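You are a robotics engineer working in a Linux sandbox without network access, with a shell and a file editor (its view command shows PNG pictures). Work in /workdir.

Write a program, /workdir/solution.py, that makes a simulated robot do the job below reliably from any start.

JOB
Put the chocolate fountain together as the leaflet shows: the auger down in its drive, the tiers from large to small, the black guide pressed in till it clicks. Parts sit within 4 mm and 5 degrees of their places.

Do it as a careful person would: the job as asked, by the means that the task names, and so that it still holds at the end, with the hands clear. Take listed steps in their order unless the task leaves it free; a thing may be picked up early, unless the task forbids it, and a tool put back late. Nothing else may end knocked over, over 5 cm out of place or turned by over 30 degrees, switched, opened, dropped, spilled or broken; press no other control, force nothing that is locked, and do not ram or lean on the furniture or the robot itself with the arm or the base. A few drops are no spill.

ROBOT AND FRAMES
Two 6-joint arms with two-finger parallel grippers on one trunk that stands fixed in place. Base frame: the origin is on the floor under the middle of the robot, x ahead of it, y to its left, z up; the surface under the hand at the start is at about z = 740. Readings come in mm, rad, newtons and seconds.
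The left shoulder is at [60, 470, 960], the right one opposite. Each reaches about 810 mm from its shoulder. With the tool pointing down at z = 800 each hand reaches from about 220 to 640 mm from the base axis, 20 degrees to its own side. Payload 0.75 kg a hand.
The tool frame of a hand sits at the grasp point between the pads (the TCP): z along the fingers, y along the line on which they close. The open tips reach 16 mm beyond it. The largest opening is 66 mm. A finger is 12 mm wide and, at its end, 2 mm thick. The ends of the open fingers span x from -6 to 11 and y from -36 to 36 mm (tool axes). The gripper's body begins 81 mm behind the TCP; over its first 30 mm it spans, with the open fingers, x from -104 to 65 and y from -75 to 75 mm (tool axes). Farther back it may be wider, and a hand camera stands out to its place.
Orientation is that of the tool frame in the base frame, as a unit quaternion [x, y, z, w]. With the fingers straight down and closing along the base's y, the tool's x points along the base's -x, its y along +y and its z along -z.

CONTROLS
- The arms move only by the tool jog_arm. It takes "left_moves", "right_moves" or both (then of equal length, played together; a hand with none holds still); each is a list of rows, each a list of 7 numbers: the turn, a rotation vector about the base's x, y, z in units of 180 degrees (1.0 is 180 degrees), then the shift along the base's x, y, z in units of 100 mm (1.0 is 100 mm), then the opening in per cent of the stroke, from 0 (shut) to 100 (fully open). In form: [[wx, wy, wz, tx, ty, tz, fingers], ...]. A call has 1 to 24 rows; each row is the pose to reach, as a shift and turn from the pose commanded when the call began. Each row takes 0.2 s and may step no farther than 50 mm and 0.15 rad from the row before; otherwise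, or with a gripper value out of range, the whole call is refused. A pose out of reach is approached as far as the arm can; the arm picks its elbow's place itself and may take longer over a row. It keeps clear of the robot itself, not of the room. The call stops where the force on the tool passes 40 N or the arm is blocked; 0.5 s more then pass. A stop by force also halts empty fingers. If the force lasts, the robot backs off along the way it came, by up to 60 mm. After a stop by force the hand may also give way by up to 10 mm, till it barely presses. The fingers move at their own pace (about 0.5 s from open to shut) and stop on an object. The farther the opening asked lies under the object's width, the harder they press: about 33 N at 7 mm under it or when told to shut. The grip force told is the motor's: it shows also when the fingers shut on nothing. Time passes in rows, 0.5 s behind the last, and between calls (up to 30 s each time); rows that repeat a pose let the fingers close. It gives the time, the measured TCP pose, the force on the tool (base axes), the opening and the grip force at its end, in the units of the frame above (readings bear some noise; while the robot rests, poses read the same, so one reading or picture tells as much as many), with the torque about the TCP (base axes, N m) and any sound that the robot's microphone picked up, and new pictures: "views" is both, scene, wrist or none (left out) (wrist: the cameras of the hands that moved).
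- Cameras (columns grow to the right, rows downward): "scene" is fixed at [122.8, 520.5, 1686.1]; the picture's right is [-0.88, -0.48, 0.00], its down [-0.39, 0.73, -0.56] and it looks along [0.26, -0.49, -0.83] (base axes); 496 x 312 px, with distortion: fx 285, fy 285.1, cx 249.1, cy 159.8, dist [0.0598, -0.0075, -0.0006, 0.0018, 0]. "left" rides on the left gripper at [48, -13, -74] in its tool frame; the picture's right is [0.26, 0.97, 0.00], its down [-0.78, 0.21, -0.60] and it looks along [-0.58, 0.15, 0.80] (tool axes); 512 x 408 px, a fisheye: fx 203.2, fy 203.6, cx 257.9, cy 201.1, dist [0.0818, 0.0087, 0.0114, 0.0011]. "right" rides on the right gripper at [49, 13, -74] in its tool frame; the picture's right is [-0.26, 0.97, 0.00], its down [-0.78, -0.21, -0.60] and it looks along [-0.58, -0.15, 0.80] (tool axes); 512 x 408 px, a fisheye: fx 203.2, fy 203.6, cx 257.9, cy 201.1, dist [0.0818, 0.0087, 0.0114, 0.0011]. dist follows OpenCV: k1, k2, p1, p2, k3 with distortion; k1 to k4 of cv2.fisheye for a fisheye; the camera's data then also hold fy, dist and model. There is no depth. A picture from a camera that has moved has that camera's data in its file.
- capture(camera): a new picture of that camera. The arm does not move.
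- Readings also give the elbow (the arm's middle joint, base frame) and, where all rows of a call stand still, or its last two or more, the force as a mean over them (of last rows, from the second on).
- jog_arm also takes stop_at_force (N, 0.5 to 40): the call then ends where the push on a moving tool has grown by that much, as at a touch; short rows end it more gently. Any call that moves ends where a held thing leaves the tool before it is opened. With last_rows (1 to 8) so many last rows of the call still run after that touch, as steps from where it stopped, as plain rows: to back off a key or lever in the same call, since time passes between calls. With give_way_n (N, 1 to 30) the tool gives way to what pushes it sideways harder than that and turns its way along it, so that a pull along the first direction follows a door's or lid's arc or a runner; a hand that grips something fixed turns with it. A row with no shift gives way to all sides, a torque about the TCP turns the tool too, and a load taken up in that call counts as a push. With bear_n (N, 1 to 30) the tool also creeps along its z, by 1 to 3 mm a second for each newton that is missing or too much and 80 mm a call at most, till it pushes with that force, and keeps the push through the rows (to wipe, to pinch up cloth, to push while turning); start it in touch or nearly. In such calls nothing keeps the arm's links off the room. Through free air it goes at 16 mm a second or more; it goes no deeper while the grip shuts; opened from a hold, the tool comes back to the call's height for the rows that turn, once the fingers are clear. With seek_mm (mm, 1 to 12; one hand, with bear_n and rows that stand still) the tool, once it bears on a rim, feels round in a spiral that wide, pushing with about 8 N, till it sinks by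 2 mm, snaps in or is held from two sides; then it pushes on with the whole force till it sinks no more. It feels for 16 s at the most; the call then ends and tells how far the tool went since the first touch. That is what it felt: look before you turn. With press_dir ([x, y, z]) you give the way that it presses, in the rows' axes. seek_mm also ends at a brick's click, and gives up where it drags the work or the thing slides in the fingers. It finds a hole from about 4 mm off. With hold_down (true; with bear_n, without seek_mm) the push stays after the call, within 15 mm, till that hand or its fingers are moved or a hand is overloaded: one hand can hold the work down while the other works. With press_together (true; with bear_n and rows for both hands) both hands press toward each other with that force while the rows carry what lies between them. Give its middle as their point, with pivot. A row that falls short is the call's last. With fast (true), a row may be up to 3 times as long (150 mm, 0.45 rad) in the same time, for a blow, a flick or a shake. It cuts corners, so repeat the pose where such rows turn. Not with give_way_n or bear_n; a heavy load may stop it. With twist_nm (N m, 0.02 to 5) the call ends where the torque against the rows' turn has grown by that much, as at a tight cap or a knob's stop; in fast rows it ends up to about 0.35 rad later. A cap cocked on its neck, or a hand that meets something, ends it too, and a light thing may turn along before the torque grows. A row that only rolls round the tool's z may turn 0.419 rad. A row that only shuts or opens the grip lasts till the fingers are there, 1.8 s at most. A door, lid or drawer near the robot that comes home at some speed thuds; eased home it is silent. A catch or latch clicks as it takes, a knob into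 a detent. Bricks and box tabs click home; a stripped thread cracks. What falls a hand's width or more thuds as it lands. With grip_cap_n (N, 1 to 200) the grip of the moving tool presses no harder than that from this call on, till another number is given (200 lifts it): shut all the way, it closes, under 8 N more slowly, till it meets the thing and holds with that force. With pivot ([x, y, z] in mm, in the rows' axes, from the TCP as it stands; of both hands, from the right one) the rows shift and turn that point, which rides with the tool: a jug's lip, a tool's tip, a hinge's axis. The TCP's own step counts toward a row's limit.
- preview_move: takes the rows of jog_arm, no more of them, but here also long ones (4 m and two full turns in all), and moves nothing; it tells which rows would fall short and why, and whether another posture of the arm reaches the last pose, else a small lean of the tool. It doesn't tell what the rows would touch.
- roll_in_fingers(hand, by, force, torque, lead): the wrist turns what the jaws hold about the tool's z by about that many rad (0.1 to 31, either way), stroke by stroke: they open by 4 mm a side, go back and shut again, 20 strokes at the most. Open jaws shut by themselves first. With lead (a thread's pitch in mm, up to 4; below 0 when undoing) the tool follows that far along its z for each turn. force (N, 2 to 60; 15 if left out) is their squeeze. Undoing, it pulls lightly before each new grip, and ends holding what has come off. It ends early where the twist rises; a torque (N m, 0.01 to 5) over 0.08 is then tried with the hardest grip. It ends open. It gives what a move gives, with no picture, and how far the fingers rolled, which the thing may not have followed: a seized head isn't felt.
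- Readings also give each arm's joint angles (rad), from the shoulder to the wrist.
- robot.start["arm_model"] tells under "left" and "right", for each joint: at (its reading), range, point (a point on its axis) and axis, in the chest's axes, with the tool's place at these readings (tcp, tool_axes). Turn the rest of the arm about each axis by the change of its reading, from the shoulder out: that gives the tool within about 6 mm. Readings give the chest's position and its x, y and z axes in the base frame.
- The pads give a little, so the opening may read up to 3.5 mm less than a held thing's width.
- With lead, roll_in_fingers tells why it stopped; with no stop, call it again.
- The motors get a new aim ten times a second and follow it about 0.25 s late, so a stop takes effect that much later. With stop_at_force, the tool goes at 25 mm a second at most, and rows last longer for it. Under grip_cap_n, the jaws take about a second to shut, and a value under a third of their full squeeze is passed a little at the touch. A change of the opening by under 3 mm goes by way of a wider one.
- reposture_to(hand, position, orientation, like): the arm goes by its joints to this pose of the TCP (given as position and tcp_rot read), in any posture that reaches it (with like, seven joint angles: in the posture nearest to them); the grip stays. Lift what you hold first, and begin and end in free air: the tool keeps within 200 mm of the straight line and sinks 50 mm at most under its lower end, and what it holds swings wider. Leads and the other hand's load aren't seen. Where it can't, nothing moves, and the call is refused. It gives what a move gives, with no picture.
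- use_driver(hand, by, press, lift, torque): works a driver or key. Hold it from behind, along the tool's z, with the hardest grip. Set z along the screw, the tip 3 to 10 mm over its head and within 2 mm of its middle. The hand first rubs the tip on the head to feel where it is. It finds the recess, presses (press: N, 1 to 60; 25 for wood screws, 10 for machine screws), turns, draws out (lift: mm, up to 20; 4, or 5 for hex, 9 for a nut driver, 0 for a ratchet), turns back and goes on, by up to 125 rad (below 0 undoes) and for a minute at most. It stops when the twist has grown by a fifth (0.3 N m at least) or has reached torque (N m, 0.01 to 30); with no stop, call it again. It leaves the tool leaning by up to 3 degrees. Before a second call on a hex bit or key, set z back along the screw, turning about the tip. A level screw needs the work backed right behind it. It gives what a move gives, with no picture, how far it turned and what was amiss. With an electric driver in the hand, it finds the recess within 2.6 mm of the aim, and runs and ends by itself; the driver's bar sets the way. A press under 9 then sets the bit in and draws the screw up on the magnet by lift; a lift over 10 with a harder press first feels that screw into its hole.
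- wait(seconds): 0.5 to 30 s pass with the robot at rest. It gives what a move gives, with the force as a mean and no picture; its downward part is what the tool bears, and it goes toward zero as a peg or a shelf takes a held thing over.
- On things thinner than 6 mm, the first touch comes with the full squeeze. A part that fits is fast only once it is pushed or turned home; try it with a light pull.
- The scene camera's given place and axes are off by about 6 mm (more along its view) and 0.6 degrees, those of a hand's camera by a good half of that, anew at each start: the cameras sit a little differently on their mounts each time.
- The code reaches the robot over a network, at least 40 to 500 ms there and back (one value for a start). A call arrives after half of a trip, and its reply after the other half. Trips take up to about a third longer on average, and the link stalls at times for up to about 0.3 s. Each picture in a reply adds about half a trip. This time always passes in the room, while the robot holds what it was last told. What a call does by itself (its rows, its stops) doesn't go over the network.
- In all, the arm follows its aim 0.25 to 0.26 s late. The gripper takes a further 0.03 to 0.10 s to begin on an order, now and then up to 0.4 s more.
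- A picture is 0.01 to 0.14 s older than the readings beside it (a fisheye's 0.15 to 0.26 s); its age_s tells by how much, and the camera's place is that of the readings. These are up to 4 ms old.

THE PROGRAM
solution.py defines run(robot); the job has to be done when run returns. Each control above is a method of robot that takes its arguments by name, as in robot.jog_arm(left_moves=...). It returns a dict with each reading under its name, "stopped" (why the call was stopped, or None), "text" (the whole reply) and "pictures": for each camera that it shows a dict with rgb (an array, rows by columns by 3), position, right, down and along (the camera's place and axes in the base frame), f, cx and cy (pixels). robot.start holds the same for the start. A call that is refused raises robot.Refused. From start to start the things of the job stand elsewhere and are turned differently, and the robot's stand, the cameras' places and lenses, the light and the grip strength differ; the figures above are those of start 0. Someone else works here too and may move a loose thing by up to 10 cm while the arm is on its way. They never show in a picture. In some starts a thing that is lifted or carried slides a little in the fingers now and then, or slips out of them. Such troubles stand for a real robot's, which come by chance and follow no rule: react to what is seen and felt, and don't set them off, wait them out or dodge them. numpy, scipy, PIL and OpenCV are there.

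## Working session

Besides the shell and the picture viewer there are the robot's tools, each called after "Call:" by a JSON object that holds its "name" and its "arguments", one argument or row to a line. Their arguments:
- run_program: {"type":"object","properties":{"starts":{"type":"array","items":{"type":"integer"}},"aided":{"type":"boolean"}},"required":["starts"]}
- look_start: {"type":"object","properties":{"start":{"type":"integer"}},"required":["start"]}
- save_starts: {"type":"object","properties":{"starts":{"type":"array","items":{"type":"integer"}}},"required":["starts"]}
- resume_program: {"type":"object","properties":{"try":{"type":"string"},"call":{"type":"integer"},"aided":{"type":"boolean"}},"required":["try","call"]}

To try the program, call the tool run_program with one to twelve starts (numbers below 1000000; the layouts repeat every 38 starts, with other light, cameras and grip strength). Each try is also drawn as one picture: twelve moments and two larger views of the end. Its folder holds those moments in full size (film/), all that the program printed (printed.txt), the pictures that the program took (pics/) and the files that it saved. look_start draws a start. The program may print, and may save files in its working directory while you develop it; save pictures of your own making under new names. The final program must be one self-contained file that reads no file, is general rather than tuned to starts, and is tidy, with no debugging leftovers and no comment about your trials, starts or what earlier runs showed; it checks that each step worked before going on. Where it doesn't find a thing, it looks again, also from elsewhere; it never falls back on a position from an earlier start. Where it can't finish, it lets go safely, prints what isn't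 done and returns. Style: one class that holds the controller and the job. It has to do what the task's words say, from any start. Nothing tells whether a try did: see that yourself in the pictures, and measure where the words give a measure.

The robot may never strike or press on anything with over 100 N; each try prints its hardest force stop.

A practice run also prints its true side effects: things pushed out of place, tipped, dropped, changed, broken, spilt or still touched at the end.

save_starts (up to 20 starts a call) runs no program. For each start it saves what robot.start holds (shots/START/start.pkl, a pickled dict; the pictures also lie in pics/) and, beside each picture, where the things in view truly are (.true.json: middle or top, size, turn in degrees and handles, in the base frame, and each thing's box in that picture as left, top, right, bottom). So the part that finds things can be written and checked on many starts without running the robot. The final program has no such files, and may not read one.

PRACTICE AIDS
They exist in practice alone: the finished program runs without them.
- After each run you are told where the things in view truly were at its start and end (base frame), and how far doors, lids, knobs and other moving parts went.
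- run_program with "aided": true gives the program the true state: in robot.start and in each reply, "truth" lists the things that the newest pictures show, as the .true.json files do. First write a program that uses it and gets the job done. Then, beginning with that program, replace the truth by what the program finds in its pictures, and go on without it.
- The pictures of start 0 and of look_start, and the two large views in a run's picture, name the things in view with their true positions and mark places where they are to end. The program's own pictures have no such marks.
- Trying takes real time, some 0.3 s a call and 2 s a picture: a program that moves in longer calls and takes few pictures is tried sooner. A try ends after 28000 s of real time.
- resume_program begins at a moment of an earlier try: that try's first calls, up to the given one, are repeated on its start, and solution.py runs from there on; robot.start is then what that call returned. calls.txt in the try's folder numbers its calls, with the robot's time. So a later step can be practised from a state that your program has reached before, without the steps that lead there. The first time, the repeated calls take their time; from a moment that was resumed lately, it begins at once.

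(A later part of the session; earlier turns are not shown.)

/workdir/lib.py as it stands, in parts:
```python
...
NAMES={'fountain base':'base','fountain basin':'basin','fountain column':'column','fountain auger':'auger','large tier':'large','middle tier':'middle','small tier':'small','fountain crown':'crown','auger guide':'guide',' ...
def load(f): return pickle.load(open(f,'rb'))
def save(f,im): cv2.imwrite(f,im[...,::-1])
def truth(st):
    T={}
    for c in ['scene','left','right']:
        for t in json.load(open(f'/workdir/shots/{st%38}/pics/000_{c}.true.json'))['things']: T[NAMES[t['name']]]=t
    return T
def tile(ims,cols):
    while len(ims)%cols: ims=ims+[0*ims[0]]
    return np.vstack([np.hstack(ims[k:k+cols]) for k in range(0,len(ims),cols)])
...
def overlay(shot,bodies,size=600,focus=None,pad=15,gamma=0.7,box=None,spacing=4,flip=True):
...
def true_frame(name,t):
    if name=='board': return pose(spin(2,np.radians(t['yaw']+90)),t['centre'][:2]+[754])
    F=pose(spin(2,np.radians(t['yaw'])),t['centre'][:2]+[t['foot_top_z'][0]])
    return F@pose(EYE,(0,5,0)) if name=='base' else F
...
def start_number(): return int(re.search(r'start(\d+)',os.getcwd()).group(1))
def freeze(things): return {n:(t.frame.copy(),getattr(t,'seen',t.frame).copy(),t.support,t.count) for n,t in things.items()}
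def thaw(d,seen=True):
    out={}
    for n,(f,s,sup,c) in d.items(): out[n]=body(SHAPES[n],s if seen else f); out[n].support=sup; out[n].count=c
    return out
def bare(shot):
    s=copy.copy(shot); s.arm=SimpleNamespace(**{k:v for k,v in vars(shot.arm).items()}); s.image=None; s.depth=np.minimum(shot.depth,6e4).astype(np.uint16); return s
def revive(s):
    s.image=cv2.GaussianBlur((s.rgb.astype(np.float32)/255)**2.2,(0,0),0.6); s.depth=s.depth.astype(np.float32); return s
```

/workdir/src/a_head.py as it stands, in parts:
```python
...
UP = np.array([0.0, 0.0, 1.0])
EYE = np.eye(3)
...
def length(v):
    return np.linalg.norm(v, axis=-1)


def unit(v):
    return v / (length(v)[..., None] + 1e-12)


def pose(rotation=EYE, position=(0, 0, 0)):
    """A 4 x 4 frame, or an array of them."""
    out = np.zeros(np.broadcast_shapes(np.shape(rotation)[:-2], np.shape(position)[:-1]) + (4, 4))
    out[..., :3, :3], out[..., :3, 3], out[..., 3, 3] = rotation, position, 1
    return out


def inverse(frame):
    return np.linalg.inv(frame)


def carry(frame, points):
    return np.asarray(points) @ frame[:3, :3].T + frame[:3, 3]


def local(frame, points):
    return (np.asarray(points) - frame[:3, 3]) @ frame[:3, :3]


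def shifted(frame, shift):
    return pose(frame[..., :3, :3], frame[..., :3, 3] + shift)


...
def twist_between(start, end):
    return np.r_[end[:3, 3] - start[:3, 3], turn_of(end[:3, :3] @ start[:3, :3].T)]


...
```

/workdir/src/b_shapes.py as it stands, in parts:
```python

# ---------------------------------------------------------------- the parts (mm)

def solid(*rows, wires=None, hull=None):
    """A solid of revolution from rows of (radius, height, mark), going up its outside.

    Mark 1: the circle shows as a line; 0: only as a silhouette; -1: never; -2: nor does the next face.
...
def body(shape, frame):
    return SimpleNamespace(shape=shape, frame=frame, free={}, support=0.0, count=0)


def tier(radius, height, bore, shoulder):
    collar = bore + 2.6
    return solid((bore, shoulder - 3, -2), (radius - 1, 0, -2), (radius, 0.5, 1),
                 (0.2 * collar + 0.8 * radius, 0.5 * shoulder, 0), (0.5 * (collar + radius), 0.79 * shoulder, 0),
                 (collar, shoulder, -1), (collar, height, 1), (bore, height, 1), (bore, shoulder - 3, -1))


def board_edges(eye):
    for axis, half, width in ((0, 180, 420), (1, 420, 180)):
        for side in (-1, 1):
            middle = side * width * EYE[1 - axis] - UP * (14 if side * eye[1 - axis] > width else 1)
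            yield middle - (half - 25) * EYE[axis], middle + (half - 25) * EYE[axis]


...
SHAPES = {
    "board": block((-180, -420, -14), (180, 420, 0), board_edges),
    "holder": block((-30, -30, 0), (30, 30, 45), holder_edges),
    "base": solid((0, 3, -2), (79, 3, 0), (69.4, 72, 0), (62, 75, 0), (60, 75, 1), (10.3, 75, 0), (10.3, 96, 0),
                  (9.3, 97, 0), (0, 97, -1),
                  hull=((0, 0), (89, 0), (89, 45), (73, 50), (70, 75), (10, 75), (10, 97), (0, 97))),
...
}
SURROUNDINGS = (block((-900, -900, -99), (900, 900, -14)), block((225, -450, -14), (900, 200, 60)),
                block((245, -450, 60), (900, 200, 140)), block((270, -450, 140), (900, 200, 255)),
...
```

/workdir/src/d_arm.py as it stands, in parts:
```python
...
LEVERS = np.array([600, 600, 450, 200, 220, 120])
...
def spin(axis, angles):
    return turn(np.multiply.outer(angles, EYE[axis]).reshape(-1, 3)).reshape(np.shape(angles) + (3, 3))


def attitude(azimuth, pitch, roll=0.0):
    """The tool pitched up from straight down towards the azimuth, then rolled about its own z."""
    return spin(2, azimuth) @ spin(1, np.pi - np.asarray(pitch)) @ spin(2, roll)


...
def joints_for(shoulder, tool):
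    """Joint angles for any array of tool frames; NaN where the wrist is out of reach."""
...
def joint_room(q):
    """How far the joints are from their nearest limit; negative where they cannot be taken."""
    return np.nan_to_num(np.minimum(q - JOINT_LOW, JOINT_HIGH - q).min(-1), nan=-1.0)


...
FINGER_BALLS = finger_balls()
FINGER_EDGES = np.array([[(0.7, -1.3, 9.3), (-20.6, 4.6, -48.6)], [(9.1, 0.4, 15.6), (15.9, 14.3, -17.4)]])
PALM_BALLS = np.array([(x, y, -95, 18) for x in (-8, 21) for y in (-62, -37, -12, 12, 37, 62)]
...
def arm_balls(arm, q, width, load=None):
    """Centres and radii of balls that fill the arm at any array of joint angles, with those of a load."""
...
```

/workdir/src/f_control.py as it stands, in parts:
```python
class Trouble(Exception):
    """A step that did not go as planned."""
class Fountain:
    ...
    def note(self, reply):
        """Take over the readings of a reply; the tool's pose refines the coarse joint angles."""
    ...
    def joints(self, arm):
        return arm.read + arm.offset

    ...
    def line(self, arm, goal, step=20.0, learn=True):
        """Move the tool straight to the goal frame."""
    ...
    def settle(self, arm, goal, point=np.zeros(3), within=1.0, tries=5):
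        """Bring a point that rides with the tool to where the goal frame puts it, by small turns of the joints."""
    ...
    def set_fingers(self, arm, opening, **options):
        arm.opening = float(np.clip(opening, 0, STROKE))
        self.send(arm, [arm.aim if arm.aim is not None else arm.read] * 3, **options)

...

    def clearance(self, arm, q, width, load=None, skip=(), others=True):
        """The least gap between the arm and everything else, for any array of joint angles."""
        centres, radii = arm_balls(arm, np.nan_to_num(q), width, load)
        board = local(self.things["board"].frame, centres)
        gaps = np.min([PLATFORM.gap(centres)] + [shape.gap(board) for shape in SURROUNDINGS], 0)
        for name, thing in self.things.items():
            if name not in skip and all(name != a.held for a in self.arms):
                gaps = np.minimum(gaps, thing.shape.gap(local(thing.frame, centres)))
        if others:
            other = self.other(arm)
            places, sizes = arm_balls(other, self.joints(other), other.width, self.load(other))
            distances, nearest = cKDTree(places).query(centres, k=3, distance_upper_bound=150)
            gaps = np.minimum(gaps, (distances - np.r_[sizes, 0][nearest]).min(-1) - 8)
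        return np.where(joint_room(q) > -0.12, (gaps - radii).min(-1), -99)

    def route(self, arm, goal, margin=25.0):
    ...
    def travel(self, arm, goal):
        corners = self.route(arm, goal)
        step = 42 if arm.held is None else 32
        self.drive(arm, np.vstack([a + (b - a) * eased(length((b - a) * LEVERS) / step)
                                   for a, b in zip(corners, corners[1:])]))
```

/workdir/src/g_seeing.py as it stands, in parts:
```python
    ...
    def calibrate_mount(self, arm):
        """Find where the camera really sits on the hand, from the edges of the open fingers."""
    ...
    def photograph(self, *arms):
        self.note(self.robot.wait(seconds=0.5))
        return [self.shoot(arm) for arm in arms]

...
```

View /workdir/v/a.png

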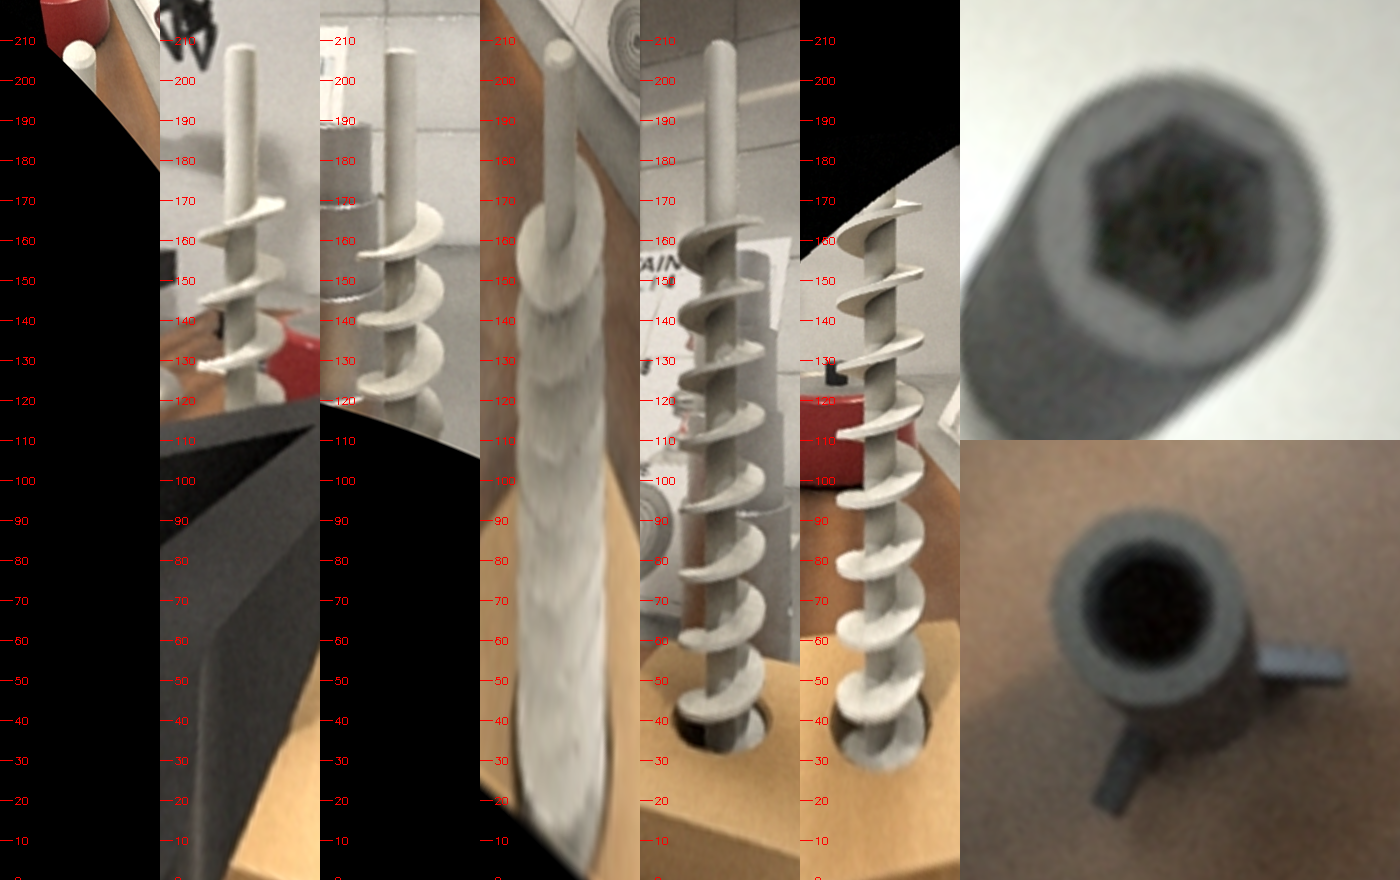

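```bash
cd /workdir && python - <<'E'
s=open('src/b_shapes.py').read()
a=s.index('def tier('); b=s.index('def board_edges')
s=s[:a]+'''def tier(radius, height, bore):
    collar, shoulder = bore + 2.6, height - 15
    dome = [(collar + f * (radius - collar), g * shoulder, 0) for f, g in ((0.85, 0.395), (0.6, 0.735), (0.3, 0.95))]
    return solid((bore, shoulder - 2, -2), (radius - 1, 0, -2), (radius, 0.5, 1), *dome, (collar, shoulder, 1),
                 (collar, height, 1), (bore, height, 1), (bore, shoulder - 2, -1))


def flight_edges(eye):
    heights = np.arange(22, 168.6, AUGER_PITCH / 14)
    angles = 2 * np.pi * (heights - 164.5) / AUGER_PITCH
    points = np.c_[10.9 * np.cos(angles), 10.9 * np.sin(angles), heights]
    sideways = np.abs(np.cos(angles - np.arctan2(eye[1], eye[0]))) < 0.87
    return [(a, b) for a, b, clear in zip(points, points[1:], sideways) if clear]


'''+s[b:]
a=s.index('    "base": solid'); b=s.index('SURROUNDINGS')
s=s[:a]+'''    "base": solid((0, 3, -2), (79.3, 3, 0), (71, 67.5, 0), (69.2, 72.6, 0), (60, 75, 1), (11, 75, 1), (11, 96, 0),
                  (10, 97, 0), (0, 97, -1),
                  hull=((0, 0), (89, 0), (89, 45), (73, 50), (70, 75), (11, 75), (11, 97), (0, 97))),
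    "basin": solid((11.4, 0, -2), (61.6, 0, 0), (97.3, 37, 0), (96.8, 38, 1), (60.6, 2.5, 1), (13.3, 2.5, -1),
                   (13.3, 21.6, 0), (11.4, 21.6, 1), (11.4, 0, -1)),
    "column": solid((14, 0, -2), (24.8, 0, 0), (24.8, 75.5, 1), (21.8, 76, -1), (21.8, 116, 1), (18.8, 116.5, -1),
                    (18.8, 152.3, 1), (15.8, 153, -1), (15.8, 185.2, 1), (12.8, 185.2, 1), (12.8, 0, -1)),
    "auger": solid((0, 0, -2), (3.9, 0, 0), (3.9, 206.7, 0), (0, 206.7, -1), wires=flight_edges,
                   hull=((0, 0), (5, 0), (11, 20), (11, 169), (4, 169), (4, 207), (0, 207))),
    "large": tier(71.3, 40.7, 22.5),
    "middle": tier(57.2, 36.7, 19.5),
    "small": tier(43.3, 33.5, 16.5),
    "crown": solid((16.5, 0, -2), (19.6, 0, 0), (19.6, 12.7, 0), (26.9, 16.7, 1), (26.9, 27.7, 1), (24.8, 27.7, 1),
                   (24.8, 18.8, 1), (12.9, 15, 1), (12.9, 12, -1), (16.5, 12, -1)),
    "guide": solid((5.3, 0, -2), (8, 0, 0), (8, 33.8, 1), (5.3, 33.8, 1), (5.3, 0, -1),
                   hull=((0, 0), (13, 0), (17, 10), (17, 13), (8, 13), (8, 34), (0, 34))),
}
'''+s[b:]
s=s.replace("# ---------------------------------------------------------------- the parts (mm)\n","# ---------------------------------------------------------------- the parts (mm)\n\nAUGER_PITCH = 16.45\n\n")
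open('src/b_shapes.py','w').write(s)
s=open('src/d_arm.py').read()
s=s.replace("[[(0.7, -1.3, 9.3), (-20.6, 4.6, -48.6)], [(9.1, 0.4, 15.6), (15.9, 14.3, -17.4)]]","[[(0.2, -1.3, 9.5), (-20.7, 4.5, -48.6)], [(9.5, 0, 15.5), (16.1, 14.2, -17.4)]]")
open('src/d_arm.py','w').write(s)
s=open('src/f_control.py').read()
s=s.replace('''    def clearance(self, arm, q, width, load=None, skip=(), others=True):
        """The least gap between the arm and everything else, for any array of joint angles."""''','''    def clearance(self, arm, q, width, load=None, skip=(), others=None):
        """The least gap between the arm and everything else, for any array of joint angles.

        `others` are the postures of the other arm to keep clear of; by default its present one.
        """''')
s=s.replace('''        if others:
            other = self.other(arm)
            places, sizes = arm_balls(other, self.joints(other), other.width, self.load(other))
            distances, nearest = cKDTree(places).query(centres, k=3, distance_upper_bound=150)
            gaps = np.minimum(gaps, (distances - np.r_[sizes, 0][nearest]).min(-1) - 8)
''','''        other = self.other(arm)
        for posture in [self.joints(other)] if others is None else others:
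            places, sizes = arm_balls(other, posture, other.width, self.load(other))
            distances, nearest = cKDTree(places).query(centres, k=3, distance_upper_bound=130)
            gaps = np.minimum(gaps, (distances - np.r_[sizes, 0][nearest]).min(-1) - 8)
''')
open('src/f_control.py','w').write(s)
E
cat > src/e_parts.py <<'E'


# ---------------------------------------------------------------- how each part is held and where it goes

def handling(grasp, depth, pitches, width, opening, on, seat, entry, mouth, rolls=(0,)):
    """How a part is held and fitted.

    The fingers close on the point `grasp` (radius, height), `depth` beyond the TCP, where the part is `width` thick.
    It sits `seat` above the foot of the part it goes `on`, and is threaded onto it from `entry` above that seat,
    by its opening at the height `mouth`.
    """
    holds = []
    for pitch in np.radians(pitches):
        for roll in np.radians(rolls):
            rotation = attitude(0.0, pitch, roll)
            holds.append(pose(rotation, [-grasp[0], 0, grasp[1]] - rotation @ [PAD_MIDDLE, 0, depth]))
    return SimpleNamespace(holds=np.array(holds), width=width, opening=opening, on=on, seat=seat, entry=entry,
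                           mouth=UP * mouth, pinch=np.array([PAD_MIDDLE, 0, depth]))


PAD_MIDDLE = 3.0
PARTS = {
    "basin": handling((86, 26), 4, [44], 2, 26, "base", 75, 22, 0, rolls=(90, -90)),
    "column": handling((0, 137), 2, [45, 55, 65, 75, 85], 37.6, 66, "basin", 2, 20, 0),
    "auger": handling((0, 199), 8, [75, 85, 95, 105], 8, 36, "column", 5, 180, 0),
    "large": handling((0, 37.7), 4, [45, 53, 60, 66], 50.2, 66, "column", 52, 138, 23),
    "middle": handling((0, 33.7), 4, [45, 53, 60, 65], 44.2, 66, "column", 96.5, 97, 19),
    "small": handling((0, 30.5), 4, [45, 53, 60, 64], 38.2, 62, "column", 136, 61, 16),
    "crown": handling((0, 25), 4, [45, 53, 60], 53.8, 66, "column", 173, 40, 0),
    "guide": handling((0, 29), 7, [45, 53, 60], 16, 40, "crown", 6, 35, 0),
}
AZIMUTHS = np.radians(np.arange(-180, 180, 7.5))
E
cat > src/h_handling.py <<'E'

    # ------------------------------------------------------------ choosing postures

    def rate(self, arm, tools, width, load=None, skip=(), others=()):
        """The cost of sequences of tool frames (..., steps, 4, 4); infinite where they cannot be followed."""
        q = joints_for(arm.shoulder, tools)
        room, swing = joint_room(q).min(-1), np.abs(np.diff(np.nan_to_num(q), axis=-2)).max((-1, -2))
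        gap = np.zeros(room.shape)
        possible = (room > 0) & (swing < 0.8)
        if possible.any():
            gap[possible] = self.clearance(arm, q[possible], width, load, skip, others).min(-1)
        with np.errstate(divide="ignore"):
            return np.where(gap > 4, 0.1 / (np.minimum(room, 0.5) + 0.05) + 15 / np.minimum(gap, 35) + swing, np.inf)

    def pick_costs(self, arm, name, frame):
        """Tool frames and costs, by hold and azimuth, for taking a part that stands at frame."""
        tools = frame @ pose(spin(2, AZIMUTHS)) @ PARTS[name].holds[:, None]
        steps = np.stack([backed(tools, 65), backed(tools, 30), tools, shifted(tools, 50 * UP)], -3)
        return tools, self.rate(arm, steps, PARTS[name].opening, skip=(name, "board"))

    def place_costs(self, arm, name, frame, holds, rise):
        """The same for lowering a part to frame from `rise` above, and letting go."""
        tools = frame @ pose(spin(2, AZIMUTHS)) @ holds[:, None]
        steps = [shifted(tools, height * UP) for height in np.linspace(rise, 0, 4)] + [backed(tools, 45)]
        return tools, self.rate(arm, np.stack(steps, -3), PARTS[name].width + 14, skip=(name, "board"))

    def seat(self, name):
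        return self.things[PARTS[name].on].frame @ pose(EYE, PARTS[name].seat * UP)

    def viewpoint(self, arm, points, others=None, across=None):
        """The posture from which the arm's camera best shows these points, if given across a direction."""
        count, middle = 1500, points.mean(0)
        towards = np.arctan2(*(middle - arm.shoulder)[1::-1]) + self.random.normal(size=count) * 0.6
        dip, distance = self.random.uniform(0.1, 0.9, count), self.random.uniform(130, 330, count)
        sight = attitude(towards, np.pi / 2 - dip, self.random.uniform(-2, 2, count))
        eyes, rotations = middle - distance[:, None] * sight[..., 2], sight @ spin(1, self.random.uniform(0, 0.3, count))
        q = joints_for(arm.shoulder, pose(rotations, eyes - rotations @ arm.mount[:3, 3]))
        cost = distance / 100 + 2 * np.abs(dip - 0.45) + 0.002 * length((q - self.joints(arm)) * LEVERS)
        if across is not None:
            cost += 3 * (np.cos(towards) * across[0] + np.sin(towards) * across[1]) ** 2
        rays = unit(np.einsum("nki,nij->nkj", points - eyes[:, None], rotations))
        framed = (np.abs(rays[..., 1]) < 0.6) & (rays[..., 0] > -0.33) & (rays[..., 0] < 0.15)
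        cost = np.where(joint_room(q) > 0.03, cost + 4 * (1 - framed.mean(1)), np.inf)
        best = np.argsort(cost)[:120]
        best = best[np.isfinite(cost[best])]
        best = best[self.clearance(arm, q[best], arm.width, others=others) > 28]
        balls, radii = arm_balls(self.other(arm), self.joints(self.other(arm)), self.other(arm).width)
        for i in best:
            rays = points - eyes[i]
            along = np.clip((balls - eyes[i]) @ rays.T / length(rays) ** 2, 0, 1)
            blocked = (length(eyes[i] + along[..., None] * rays - balls[:, None]) < radii[:, None]).any(0)
            cost[i] += 4 * blocked.mean()
        return [q[i] for i in best[np.argsort(cost[best])][:4]]

    def watch(self, arm, points, others=None, across=None):
        for q in self.viewpoint(arm, points, others, across):
            try:
                self.travel(arm, q)
                return True
            except Trouble:
                continue
        return False

    def park(self, arm):
        rest = joints_for(arm.shoulder, pose(attitude(-0.4 * arm.side, 0.45), arm.shoulder + [270, -70 * arm.side, 170]))
        if length((rest - self.joints(arm)) * LEVERS) > 40:
            self.travel(arm, rest)
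E
cat >> src/a_head.py <<'E'


def backed(tool, distance):
    return shifted(tool, -distance * tool[..., :3, 2])
E
cat > dev.py <<'E'
from lib import *
class Counted:
    def __init__(s,robot): s.r=robot; s.n=0; s.start=robot.start; s.Refused=robot.Refused; s.last=robot.start
    def __getattr__(s,k):
        def call(**kw):
            s.n+=1; o=getattr(s.r,k)(**kw); s.last=o
            if 'truth' in o and o['truth']: s.truth={NAMES[t['name']]:t for t in (o['truth']['things'] if isinstance(o['truth'],dict) else o['truth'])}
            extra={a:b for a,b in o.items() if a not in('text','pictures','truth','stopped','t','taken') and not a.startswith(('left_','right_','chest')) and 'joints allow' not in a}
            if extra or o.get('stopped'): print('  [%d %s]'%(s.n,k),o.get('stopped'),str(extra)[:300])
            return o
        return call
class Dev(Fountain):
    n=0
    def __init__(s,robot,state=None):
        if state is None: super().__init__(Counted(robot))
        else:
            d=load(state); s.robot=Counted(robot); s.robot.n=d['n']; s.__dict__.update(d['rest']); s.things=thaw(d['things'],False); s.note(s.robot.r.wait(seconds=.5)); s.robot.n+=1
    def mark(s,tag):
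        pickle.dump(dict(n=s.robot.n,rest={k:v for k,v in s.__dict__.items() if k not in('robot','things')},things=freeze(s.things)),open(f'state_{tag}.pkl','wb')); print('mark',tag,s.robot.n)
    def keep(s,shots,tag=''):
        pickle.dump(dict(tag=tag,shots=[bare(x) for x in shots],things=freeze(s.things),arms=s.arms),open('look%03d.pkl'%s.n,'wb')); s.n+=1
    def measure(s,shots,doubts,*a,**k):
        before={n:s.things[n].frame if all(x.held!=n for x in s.arms) else [s.tool(x)@x.grip for x in s.arms if x.held==n][0] for n in doubts}
        r=super().measure(shots,doubts,*a,**k); s.keep(shots,list(doubts))
        if doubts: print('  look',s.n-1,*[f"{n} {s.things[n].support:.2f}/{s.things[n].count} d{twist_between(before[n],s.things[n].frame)[:3]} tilt{np.degrees(s.things[n].frame[:2,2])}" for n in doubts])
        return r
    def aided_survey(s):
        T=truth(start_number())
        s.things={n:body(SHAPES[n],true_frame(n,t)) for n,t in T.items() if n in SHAPES}
        for arm in s.arms: s.calibrate_mount(arm)
        for arm in s.arms:
            y=s.things['board'].frame[1,3]; mine=[]
            for p,az,pitch in [((340,y+arm.side*150,1090),0,25),((400,y+arm.side*260,1060),-arm.side*35,35),((300,arm.side*380,1130),-arm.side*10,15)]:
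                s.travel(arm,joints_for(arm.shoulder,pose(attitude(np.radians(az),np.radians(pitch)),p)))
                mine+=s.photograph(arm)
                if len(mine)==1: s.measure(mine,{},45,5)
                else: s.measure(mine[-1:],{},20,2)
            s.measure(mine,{},8,4)
            print(arm.name,arm.offset*1e3,{n:round(t.support,2) for n,t in s.things.items()})
    def pick(s,name,arms=None,force=200):
        part,thing=PARTS[name],s.things[name]; best=[]
        for arm in arms or s.arms:
            tools,pick=s.pick_costs(arm,name,thing.frame); _,place=s.place_costs(arm,name,s.seat(name),part.holds,part.entry+25)
            cost=pick+(place.min(1)[:,None] if arms is None else np.minimum(place.min(1)[:,None],20)); k=np.unravel_index(cost.argmin(),cost.shape); best.append((cost[k],arm.side,k,tools[k]))
        cost,side,k,tool=min(best,key=lambda b:b[0]); arm=s.arms[side<0]; print('pick',name,arm.name,round(cost,2),k[0],round(np.degrees(AZIMUTHS[k[1]])))
        if not np.isfinite(cost): raise Trouble('no grasp')
        hold=inverse(thing.frame)@tool; s.park(s.other(arm)); arm.opening=part.opening
        s.travel(arm,joints_for(arm.shoulder,backed(tool,65)))
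        s.measure(s.photograph(arm),{name:(4,.3,.002)},14)
        s.line(arm,backed(thing.frame@hold,28)); s.settle(arm,backed(thing.frame@hold,28),within=2)
        s.measure(s.photograph(arm),{name:(2,.3,.002)},6)
        s.line(arm,thing.frame@hold,8); s.settle(arm,thing.frame@hold,part.pinch,1.5)
        print('  at grasp',twist_between(thing.frame@hold,s.tool(arm))[:3])
        arm.grip=inverse(s.tool(arm))@thing.frame; arm.held=name; a=s.tool(arm)
        s.set_fingers(arm,0,grip_cap_n=force); s.set_fingers(arm,0); print('  width',arm.width,s.robot.last[arm.name+'_finger_force'],'moved',twist_between(a,s.tool(arm))[:3])
        s.line(arm,shifted(s.tool(arm),50*UP),10,False); print('  lifted',arm.width,arm.force,twist_between(a,s.tool(arm))[:3])
        s.measure(s.photograph(arm),{name:(2,2,.08)},20)
        return arm
    def hover(s,arm):
        name=arm.held; part=PARTS[name]; seat=s.seat(name)
        tools,cost=s.place_costs(arm,name,seat,inverse(arm.grip)[None],part.entry+25); k=cost[0].argmin(); print('place',cost[0,k].round(2),round(np.degrees(AZIMUTHS[k])))
        s.spin=pose(spin(2,AZIMUTHS[k])); s.travel(arm,joints_for(arm.shoulder,s.goal(arm,part.entry+25)))
        pts=np.vstack([carry(seat,[UP*(part.entry+h) for h in (-25,0,30,60)]),carry(seat,[(x,y,part.entry) for x in(-25,25) for y in(-25,25)])])
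        ok=s.watch(s.other(arm),pts,[joints_for(arm.shoulder,s.goal(arm,h)) for h in (part.entry+25,part.entry/2,0)],unit(s.tool(arm)[:2,2])); print('watch',ok)
    def goal(s,arm,h): return s.seat(arm.held)@pose(EYE,UP*h)@s.spin@inverse(arm.grip)
    def miss(s,arm): return local(s.seat(arm.held),carry(s.tool(arm)@arm.grip,PARTS[arm.held].mouth))-PARTS[arm.held].mouth
E
cat > sheet.py <<'E'
from lib import *
import sys,glob
run=sorted(glob.glob(f'/workdir/runs/{sys.argv[1]}*'))[-1]; ims=[]; size=int(sys.argv[3]) if len(sys.argv)>3 else 400
for k in eval(sys.argv[2]):
    d=load(f'{run}/look{k:03d}.pkl'); B=thaw(d['things']); names=list(B)
    for s in d['shots']:
        im=overlay(revive(s),list(B.values()),size,focus=[names.index(n) for n in d['tag'][:1]] or None,pad=30,spacing=6); cv2.putText(im,f"{k} {s.arm.name}",(4,16),0,.55,(255,0,0),2); ims.append(im)
save('/workdir/v/a.png',tile(ims,min(len(ims),1600//size)))
E
cat > solution.py <<'E'
import sys; sys.path.insert(0,'/workdir')
from dev import *
def run(robot):
    f=Dev(robot); f.aided_survey(); f.mark('survey')
    arm=f.pick('basin'); f.mark('basin'); f.hover(arm)
    f.measure(f.photograph(*f.arms),{'basin':(2,2,.04),'base':(1,.3,0)},12); f.mark('hover')
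E
```

```text
(no output)
```

Call:
{"name": "run_program", "arguments": {
  "starts": [0],
  "aided": true
}}

```text
start 0: the program ran to its end; ended at 79 s after 41 calls; force stops 0; side effects: fount basin is still touched; picture: runs/014_start0/film.png
truly, at the start (base frame, mm): fountain base middle [554.0, 87.0, 802.0], turned -89.0 degrees; fountain basin middle [559.0, 366.0, 773.0], turned 155.0 degrees; fountain column middle [656.0, -197.0, 846.0], turned -173.0 degrees; fountain auger middle [557.0, -228.0, 861.0], turned -89.0 degrees; large tier middle [398.0, -258.0, 775.0], turned 96.0 degrees; middle tier middle [349.0, 81.0, 772.0], turned -112.0 degrees; small tier middle [341.0, -101.0, 771.0], turned 159.0 degrees; fountain crown middle [355.0, 387.0, 768.0], turned 10.0 degrees; auger guide middle [372.0, 297.0, 771.0], turned -134.0 degrees; walnut serving board middle [474.0, 85.0, 747.0], turned -89.0 degrees; auger holder middle [557.0, -228.0, 776.0], turned -89.0 degrees
truly, at the end (base frame, mm): fountain base middle [554.0, 87.0, 802.0], turned -89.0 degrees; fountain basin middle [561.0, 85.0, 886.0], turned 147.0 degrees; fountain column middle [656.0, -197.0, 846.0], turned -173.0 degrees; fountain auger middle [557.0, -228.0, 861.0], turned -89.0 degrees; large tier middle [398.0, -258.0, 775.0], turned 96.0 degrees; middle tier middle [349.0, 81.0, 772.0], turned -112.0 degrees; small tier middle [341.0, -101.0, 771.0], turned 159.0 degrees; fountain crown middle [355.0, 387.0, 768.0], turned 10.0 degrees; walnut serving board middle [474.0, 85.0, 747.0], turned -89.0 degrees; fountain leaflet middle [800.0, 33.0, 873.0], turned -90.0 degrees; auger holder middle [557.0, -228.0, 776.0], turned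 -89.0 degrees
left [-10.6   5.4  -3.3  27.9  -3.6 -11.6] {'base': 0.69, 'basin': 0.78, 'column': 0.75, 'auger': 0.7, 'large': 0.68, 'middle': 0.63, 'small': 0.65, 'crown': 0.7, 'guide': 0.62, 'board': 0.79, 'holder': 0.73}
right [  37.3   19.3  -19.9 -104.6   16.1   22. ] {'base': 0.72, 'basin': 0.64, 'column': 0.74, 'auger': 0.69, 'large': 0.69, 'middle': 0.74, 'small': 0.67, 'crown': 0.82, 'guide': 0.66, 'board': 0.89, 'holder': 0.82}
mark survey 20
pick basin left 2.06 1 135
  look 8 basin 0.63/324 d[0.6 2.6 0.3] tilt[-0.1  0.2]
  look 9 basin 0.57/336 d[ 0.3 -1.2  0.2] tilt[-0.2  0.3]
  at grasp [ 0.3 -0.  -0.6]
  width 3.2 32.8 moved [ 1.  -1.2  1.4]
  lifted 3.2 [ 4.4  1.8 -3.6] [-0.2 -0.4 48.6]
  look 10 basin 0.51/307 d[-1.5  2.3 -4.1] tilt[ 0.8 -1.7]
mark basin 35
place 1.17 -128
watch True
  look 11 basin 0.60/692 d[-0.2 -1.8 -1.7] tilt[ 2.9 -0.1] base 0.60/297 d[ 0.1 -0.3  0. ] tilt[0. 0.]
mark hover 41
```

```bash
cd /workdir && python sheet.py 014 "[8,9,10,11]" 530
```

```text
(no output)
```

View /workdir/v/a.png

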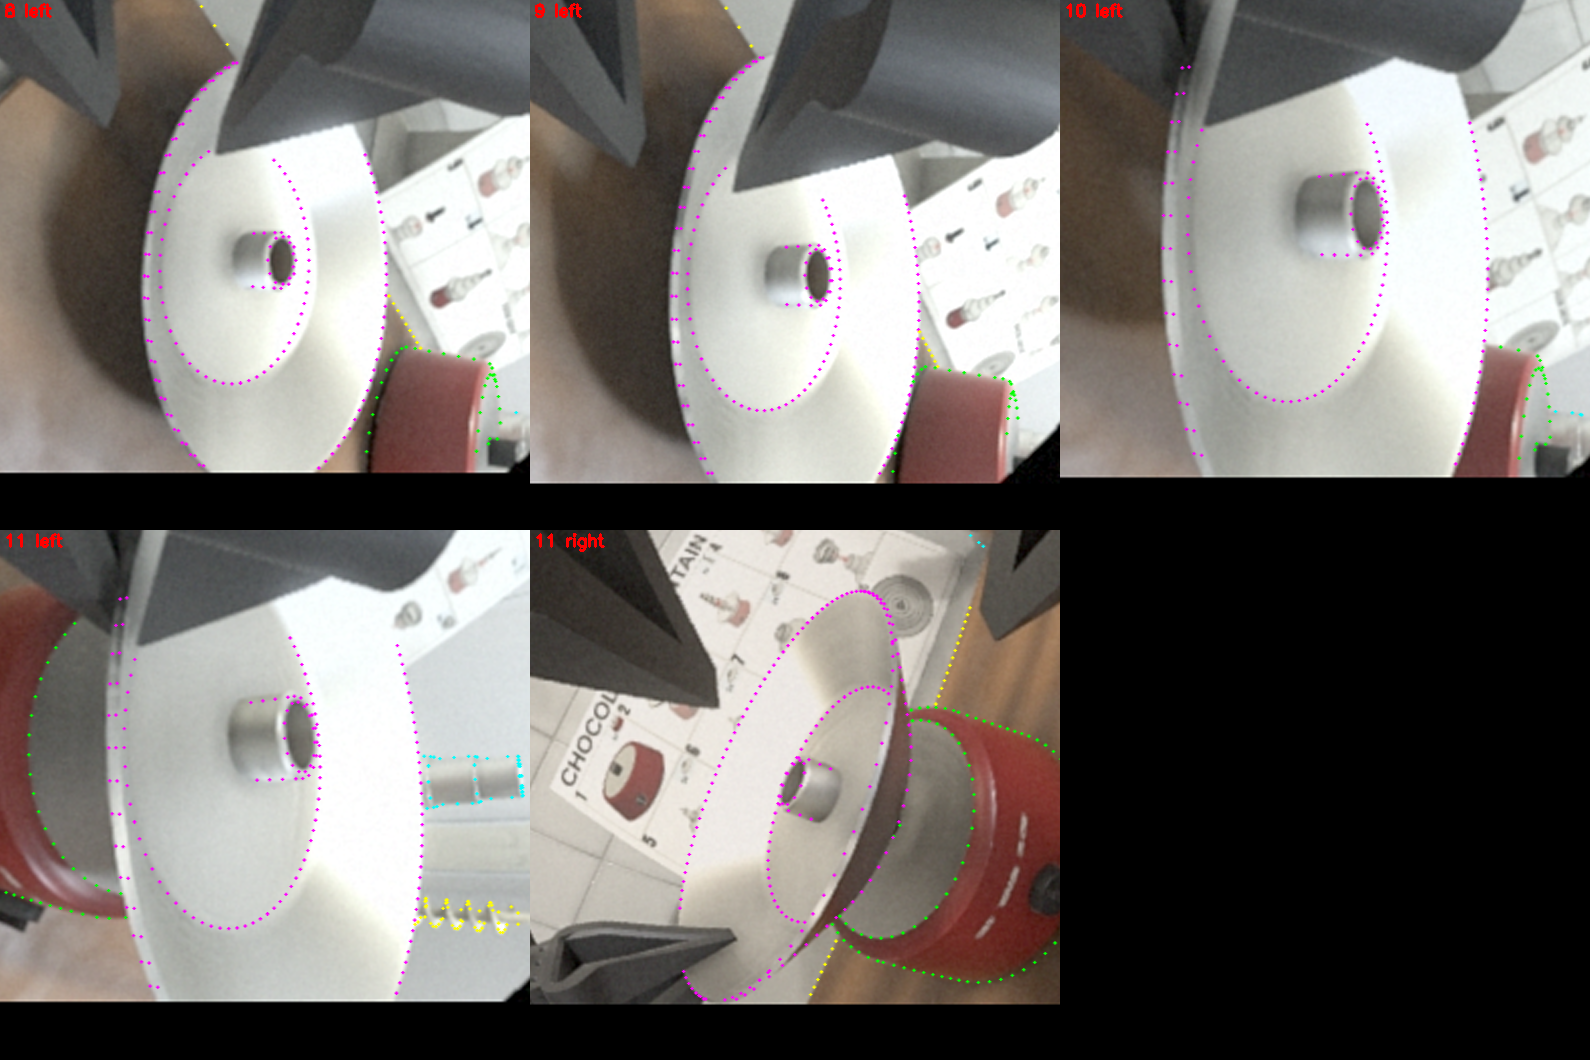

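```bash
cd /workdir && cat >> dev.py <<'E'
    def both(s,arm,search=6,a=1,t=.02):
        name=arm.held; on=PARTS[name].on
        return s.measure(s.photograph(*s.arms),{name:(a,a,t),on:(1,.3,0 if on=='base' else .01)},search)
    def point(s,arm): return carry(arm.grip,PARTS[arm.held].mouth)
    def lower(s,arm,h,step=4):
        s.line(arm,s.goal(arm,h),step,False); print('  lower',h,s.miss(arm),'F',arm.force,'w',arm.width)
    def align(s,arm,h):
        s.line(arm,s.goal(arm,h),8); s.settle(arm,s.goal(arm,h),s.point(arm),1.2); s.both(arm); s.settle(arm,s.goal(arm,h),s.point(arm),.7); print('  aligned',s.miss(arm),'F',arm.force)
    def release(s,arm):
        name=arm.held; thing=s.things[name]; thing.frame=s.seat(name)@s.spin
        s.set_fingers(arm,min(PARTS[name].width+14,66)); arm.held=None
        s.line(arm,backed(s.tool(arm),45),10,False)
        s.measure(s.photograph(*s.arms),{name:(1,3,.02)},14); print('  seated',local(s.seat(name),thing.frame[:3,3]),{k:s.robot.truth.get(name,{}).get(k) for k in('centre','tilt','foot_top_z','yaw')})
E
cat > solution.py <<'E'
import sys; sys.path.insert(0,'/workdir')
from dev import *
def run(robot):
    f=Dev(robot,'/workdir/runs/014_start0/state_hover.pkl'); arm=f.arms[0]
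    f.align(arm,30)
    for h in (22,16,8,0,-3): f.lower(arm,h)
    f.release(arm); f.mark('basin')
    arm=f.pick('column'); f.mark('picked'); f.hover(arm); f.both(arm,14,2,.04); f.mark('hover')
    f.align(arm,28)
    for h in (20,14,8,0,-3): f.lower(arm,h)
    f.release(arm); f.mark('column')
E
```

```text
(no output)
```

Call:
{"name": "resume_program", "arguments": {
  "try": "014_start0",
  "call": 41,
  "aided": true
}}

```text
start 0: the program ran to its end; ended at 198 s after 64 calls; force stops 0; side effects: none; picture: runs/015_start0/film.png
truly, at the start (base frame, mm): fountain base middle [554.0, 87.0, 802.0], turned -89.0 degrees; fountain basin middle [559.0, 366.0, 773.0], turned 155.0 degrees; fountain column middle [656.0, -197.0, 846.0], turned -173.0 degrees; fountain auger middle [557.0, -228.0, 861.0], turned -89.0 degrees; large tier middle [398.0, -258.0, 775.0], turned 96.0 degrees; middle tier middle [349.0, 81.0, 772.0], turned -112.0 degrees; small tier middle [341.0, -101.0, 771.0], turned 159.0 degrees; fountain crown middle [355.0, 387.0, 768.0], turned 10.0 degrees; auger guide middle [372.0, 297.0, 771.0], turned -134.0 degrees; walnut serving board middle [474.0, 85.0, 747.0], turned -89.0 degrees; auger holder middle [557.0, -228.0, 776.0], turned -89.0 degrees
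truly, at the end (base frame, mm): fountain base middle [554.0, 87.0, 802.0], turned -89.0 degrees; fountain basin middle [560.0, 87.0, 848.0], turned 146.0 degrees; fountain column middle [560.0, 86.0, 924.0], turned -179.0 degrees; fountain auger middle [557.0, -228.0, 861.0], turned -89.0 degrees; large tier middle [398.0, -258.0, 775.0], turned 96.0 degrees; middle tier middle [349.0, 81.0, 772.0], turned -112.0 degrees; small tier middle [341.0, -101.0, 771.0], turned 159.0 degrees; fountain crown middle [355.0, 387.0, 768.0], turned 10.0 degrees; auger guide middle [372.0, 297.0, 771.0], turned -134.0 degrees; walnut serving board middle [474.0, 85.0, 747.0], turned -89.0 degrees; fountain leaflet middle [800.0, 33.0, 873.0], turned -90.0 degrees; auger holder middle [557.0, -228.0, 776.0], turned -89.0 degrees
  look 12 basin 0.61/707 d[-0.3 -0.6 -0.2] tilt[-0.1 -0.1] base 0.56/264 d[-0.  -0.4  0. ] tilt[0. 0.]
  aligned [ 0.5 -0.4 30.2] F [ 2.8 -1.6 -2.5]
  lower 22 [ 0.1 -0.6 21. ] F [ 3.3 -0.2 -1. ] w 2.9
  lower 16 [-0.6 -1.2 11.4] F [-0.3  0.2 -2.1] w 2.9
  lower 8 [-0.8 -1.7  5. ] F [ 4.  -1.7 -1.6] w 2.9
  lower 0 [-0.1 -0.5  0.6] F [-2.4  1.4 -1. ] w 2.9
  lower -3 [0.3 0.  0.6] F [-5.3  4.   3.4] w 2.9
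  look 13 basin 0.58/665 d[-0.5 -0.6 -0.6] tilt[-0.5  0.8]
  seated [ 0.6 -0.5 -0.6] {'centre': [560.0, 87.0, 848.0], 'tilt': 0, 'foot_top_z': [829.0, 867.0], 'yaw': 146.0}
mark basin 60
pick column right 2.85 3 -112
  look 14 column 0.79/268 d[ 0.5 -2.3 -0.3] tilt[-0.1  0. ]
  look 15 column 0.80/318 d[-0.7  1.1 -0.1] tilt[-0.1  0. ]
  at grasp [-0.4  0.8 -0.9]
  width 36.5 33.4 moved [0.1 0.  0.3]
  lifted 36.5 [ 7.4  1.6 -3.1] [ 0.  -1.2 42.3]
  look 16 column 0.85/376 d[-0.3  2.4 -1.4] tilt[-0.2  0.5]
mark picked 74
place 1.09 38
watch True
  look 17 column 0.81/610 d[ 1.2 -1.3 -4.2] tilt[0.2 1.9] basin 0.58/258 d[-0.5  1.4 -0. ] tilt[-0.7 -0.1]
mark hover 81
  look 18 column 0.79/611 d[0.6 0.6 0.8] tilt[-0.6 -0.1] basin 0.57/252 d[-0.5  0.4 -0. ] tilt[-0.7 -0.4]
  aligned [-0.4 -1.9 29.8] F [ 3.8  4.3 -3.1]
  lower 20 [-0.4  0.9 17.6] F [ 0.4  0.7 -2.3] w 36.2
  lower 14 [-0.6 -0.2 12.4] F [ 2.7  2.4 -0.3] w 36.2
  lower 8 [-0.8  1.2  4.1] F [-0.1  0.  -1.4] w 36.2
  lower 0 [-0.7  0.5 -0.8] F [-2.8 -1.1 -0.9] w 36.2
  lower -3 [-0.2 -0.4 -1.1] F [-3.5 -3.7  0.8] w 36.2
  look 19 column 0.82/513 d[ 0.3 -0.2 -0.1] tilt[-0.   0.1]
  seated [-0.3 -0.  -0.1] {'centre': [560.0, 86.0, 924.0], 'tilt': 0, 'foot_top_z': [832.0, 1017.0], 'yaw': -179.0}
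mark column 105
```

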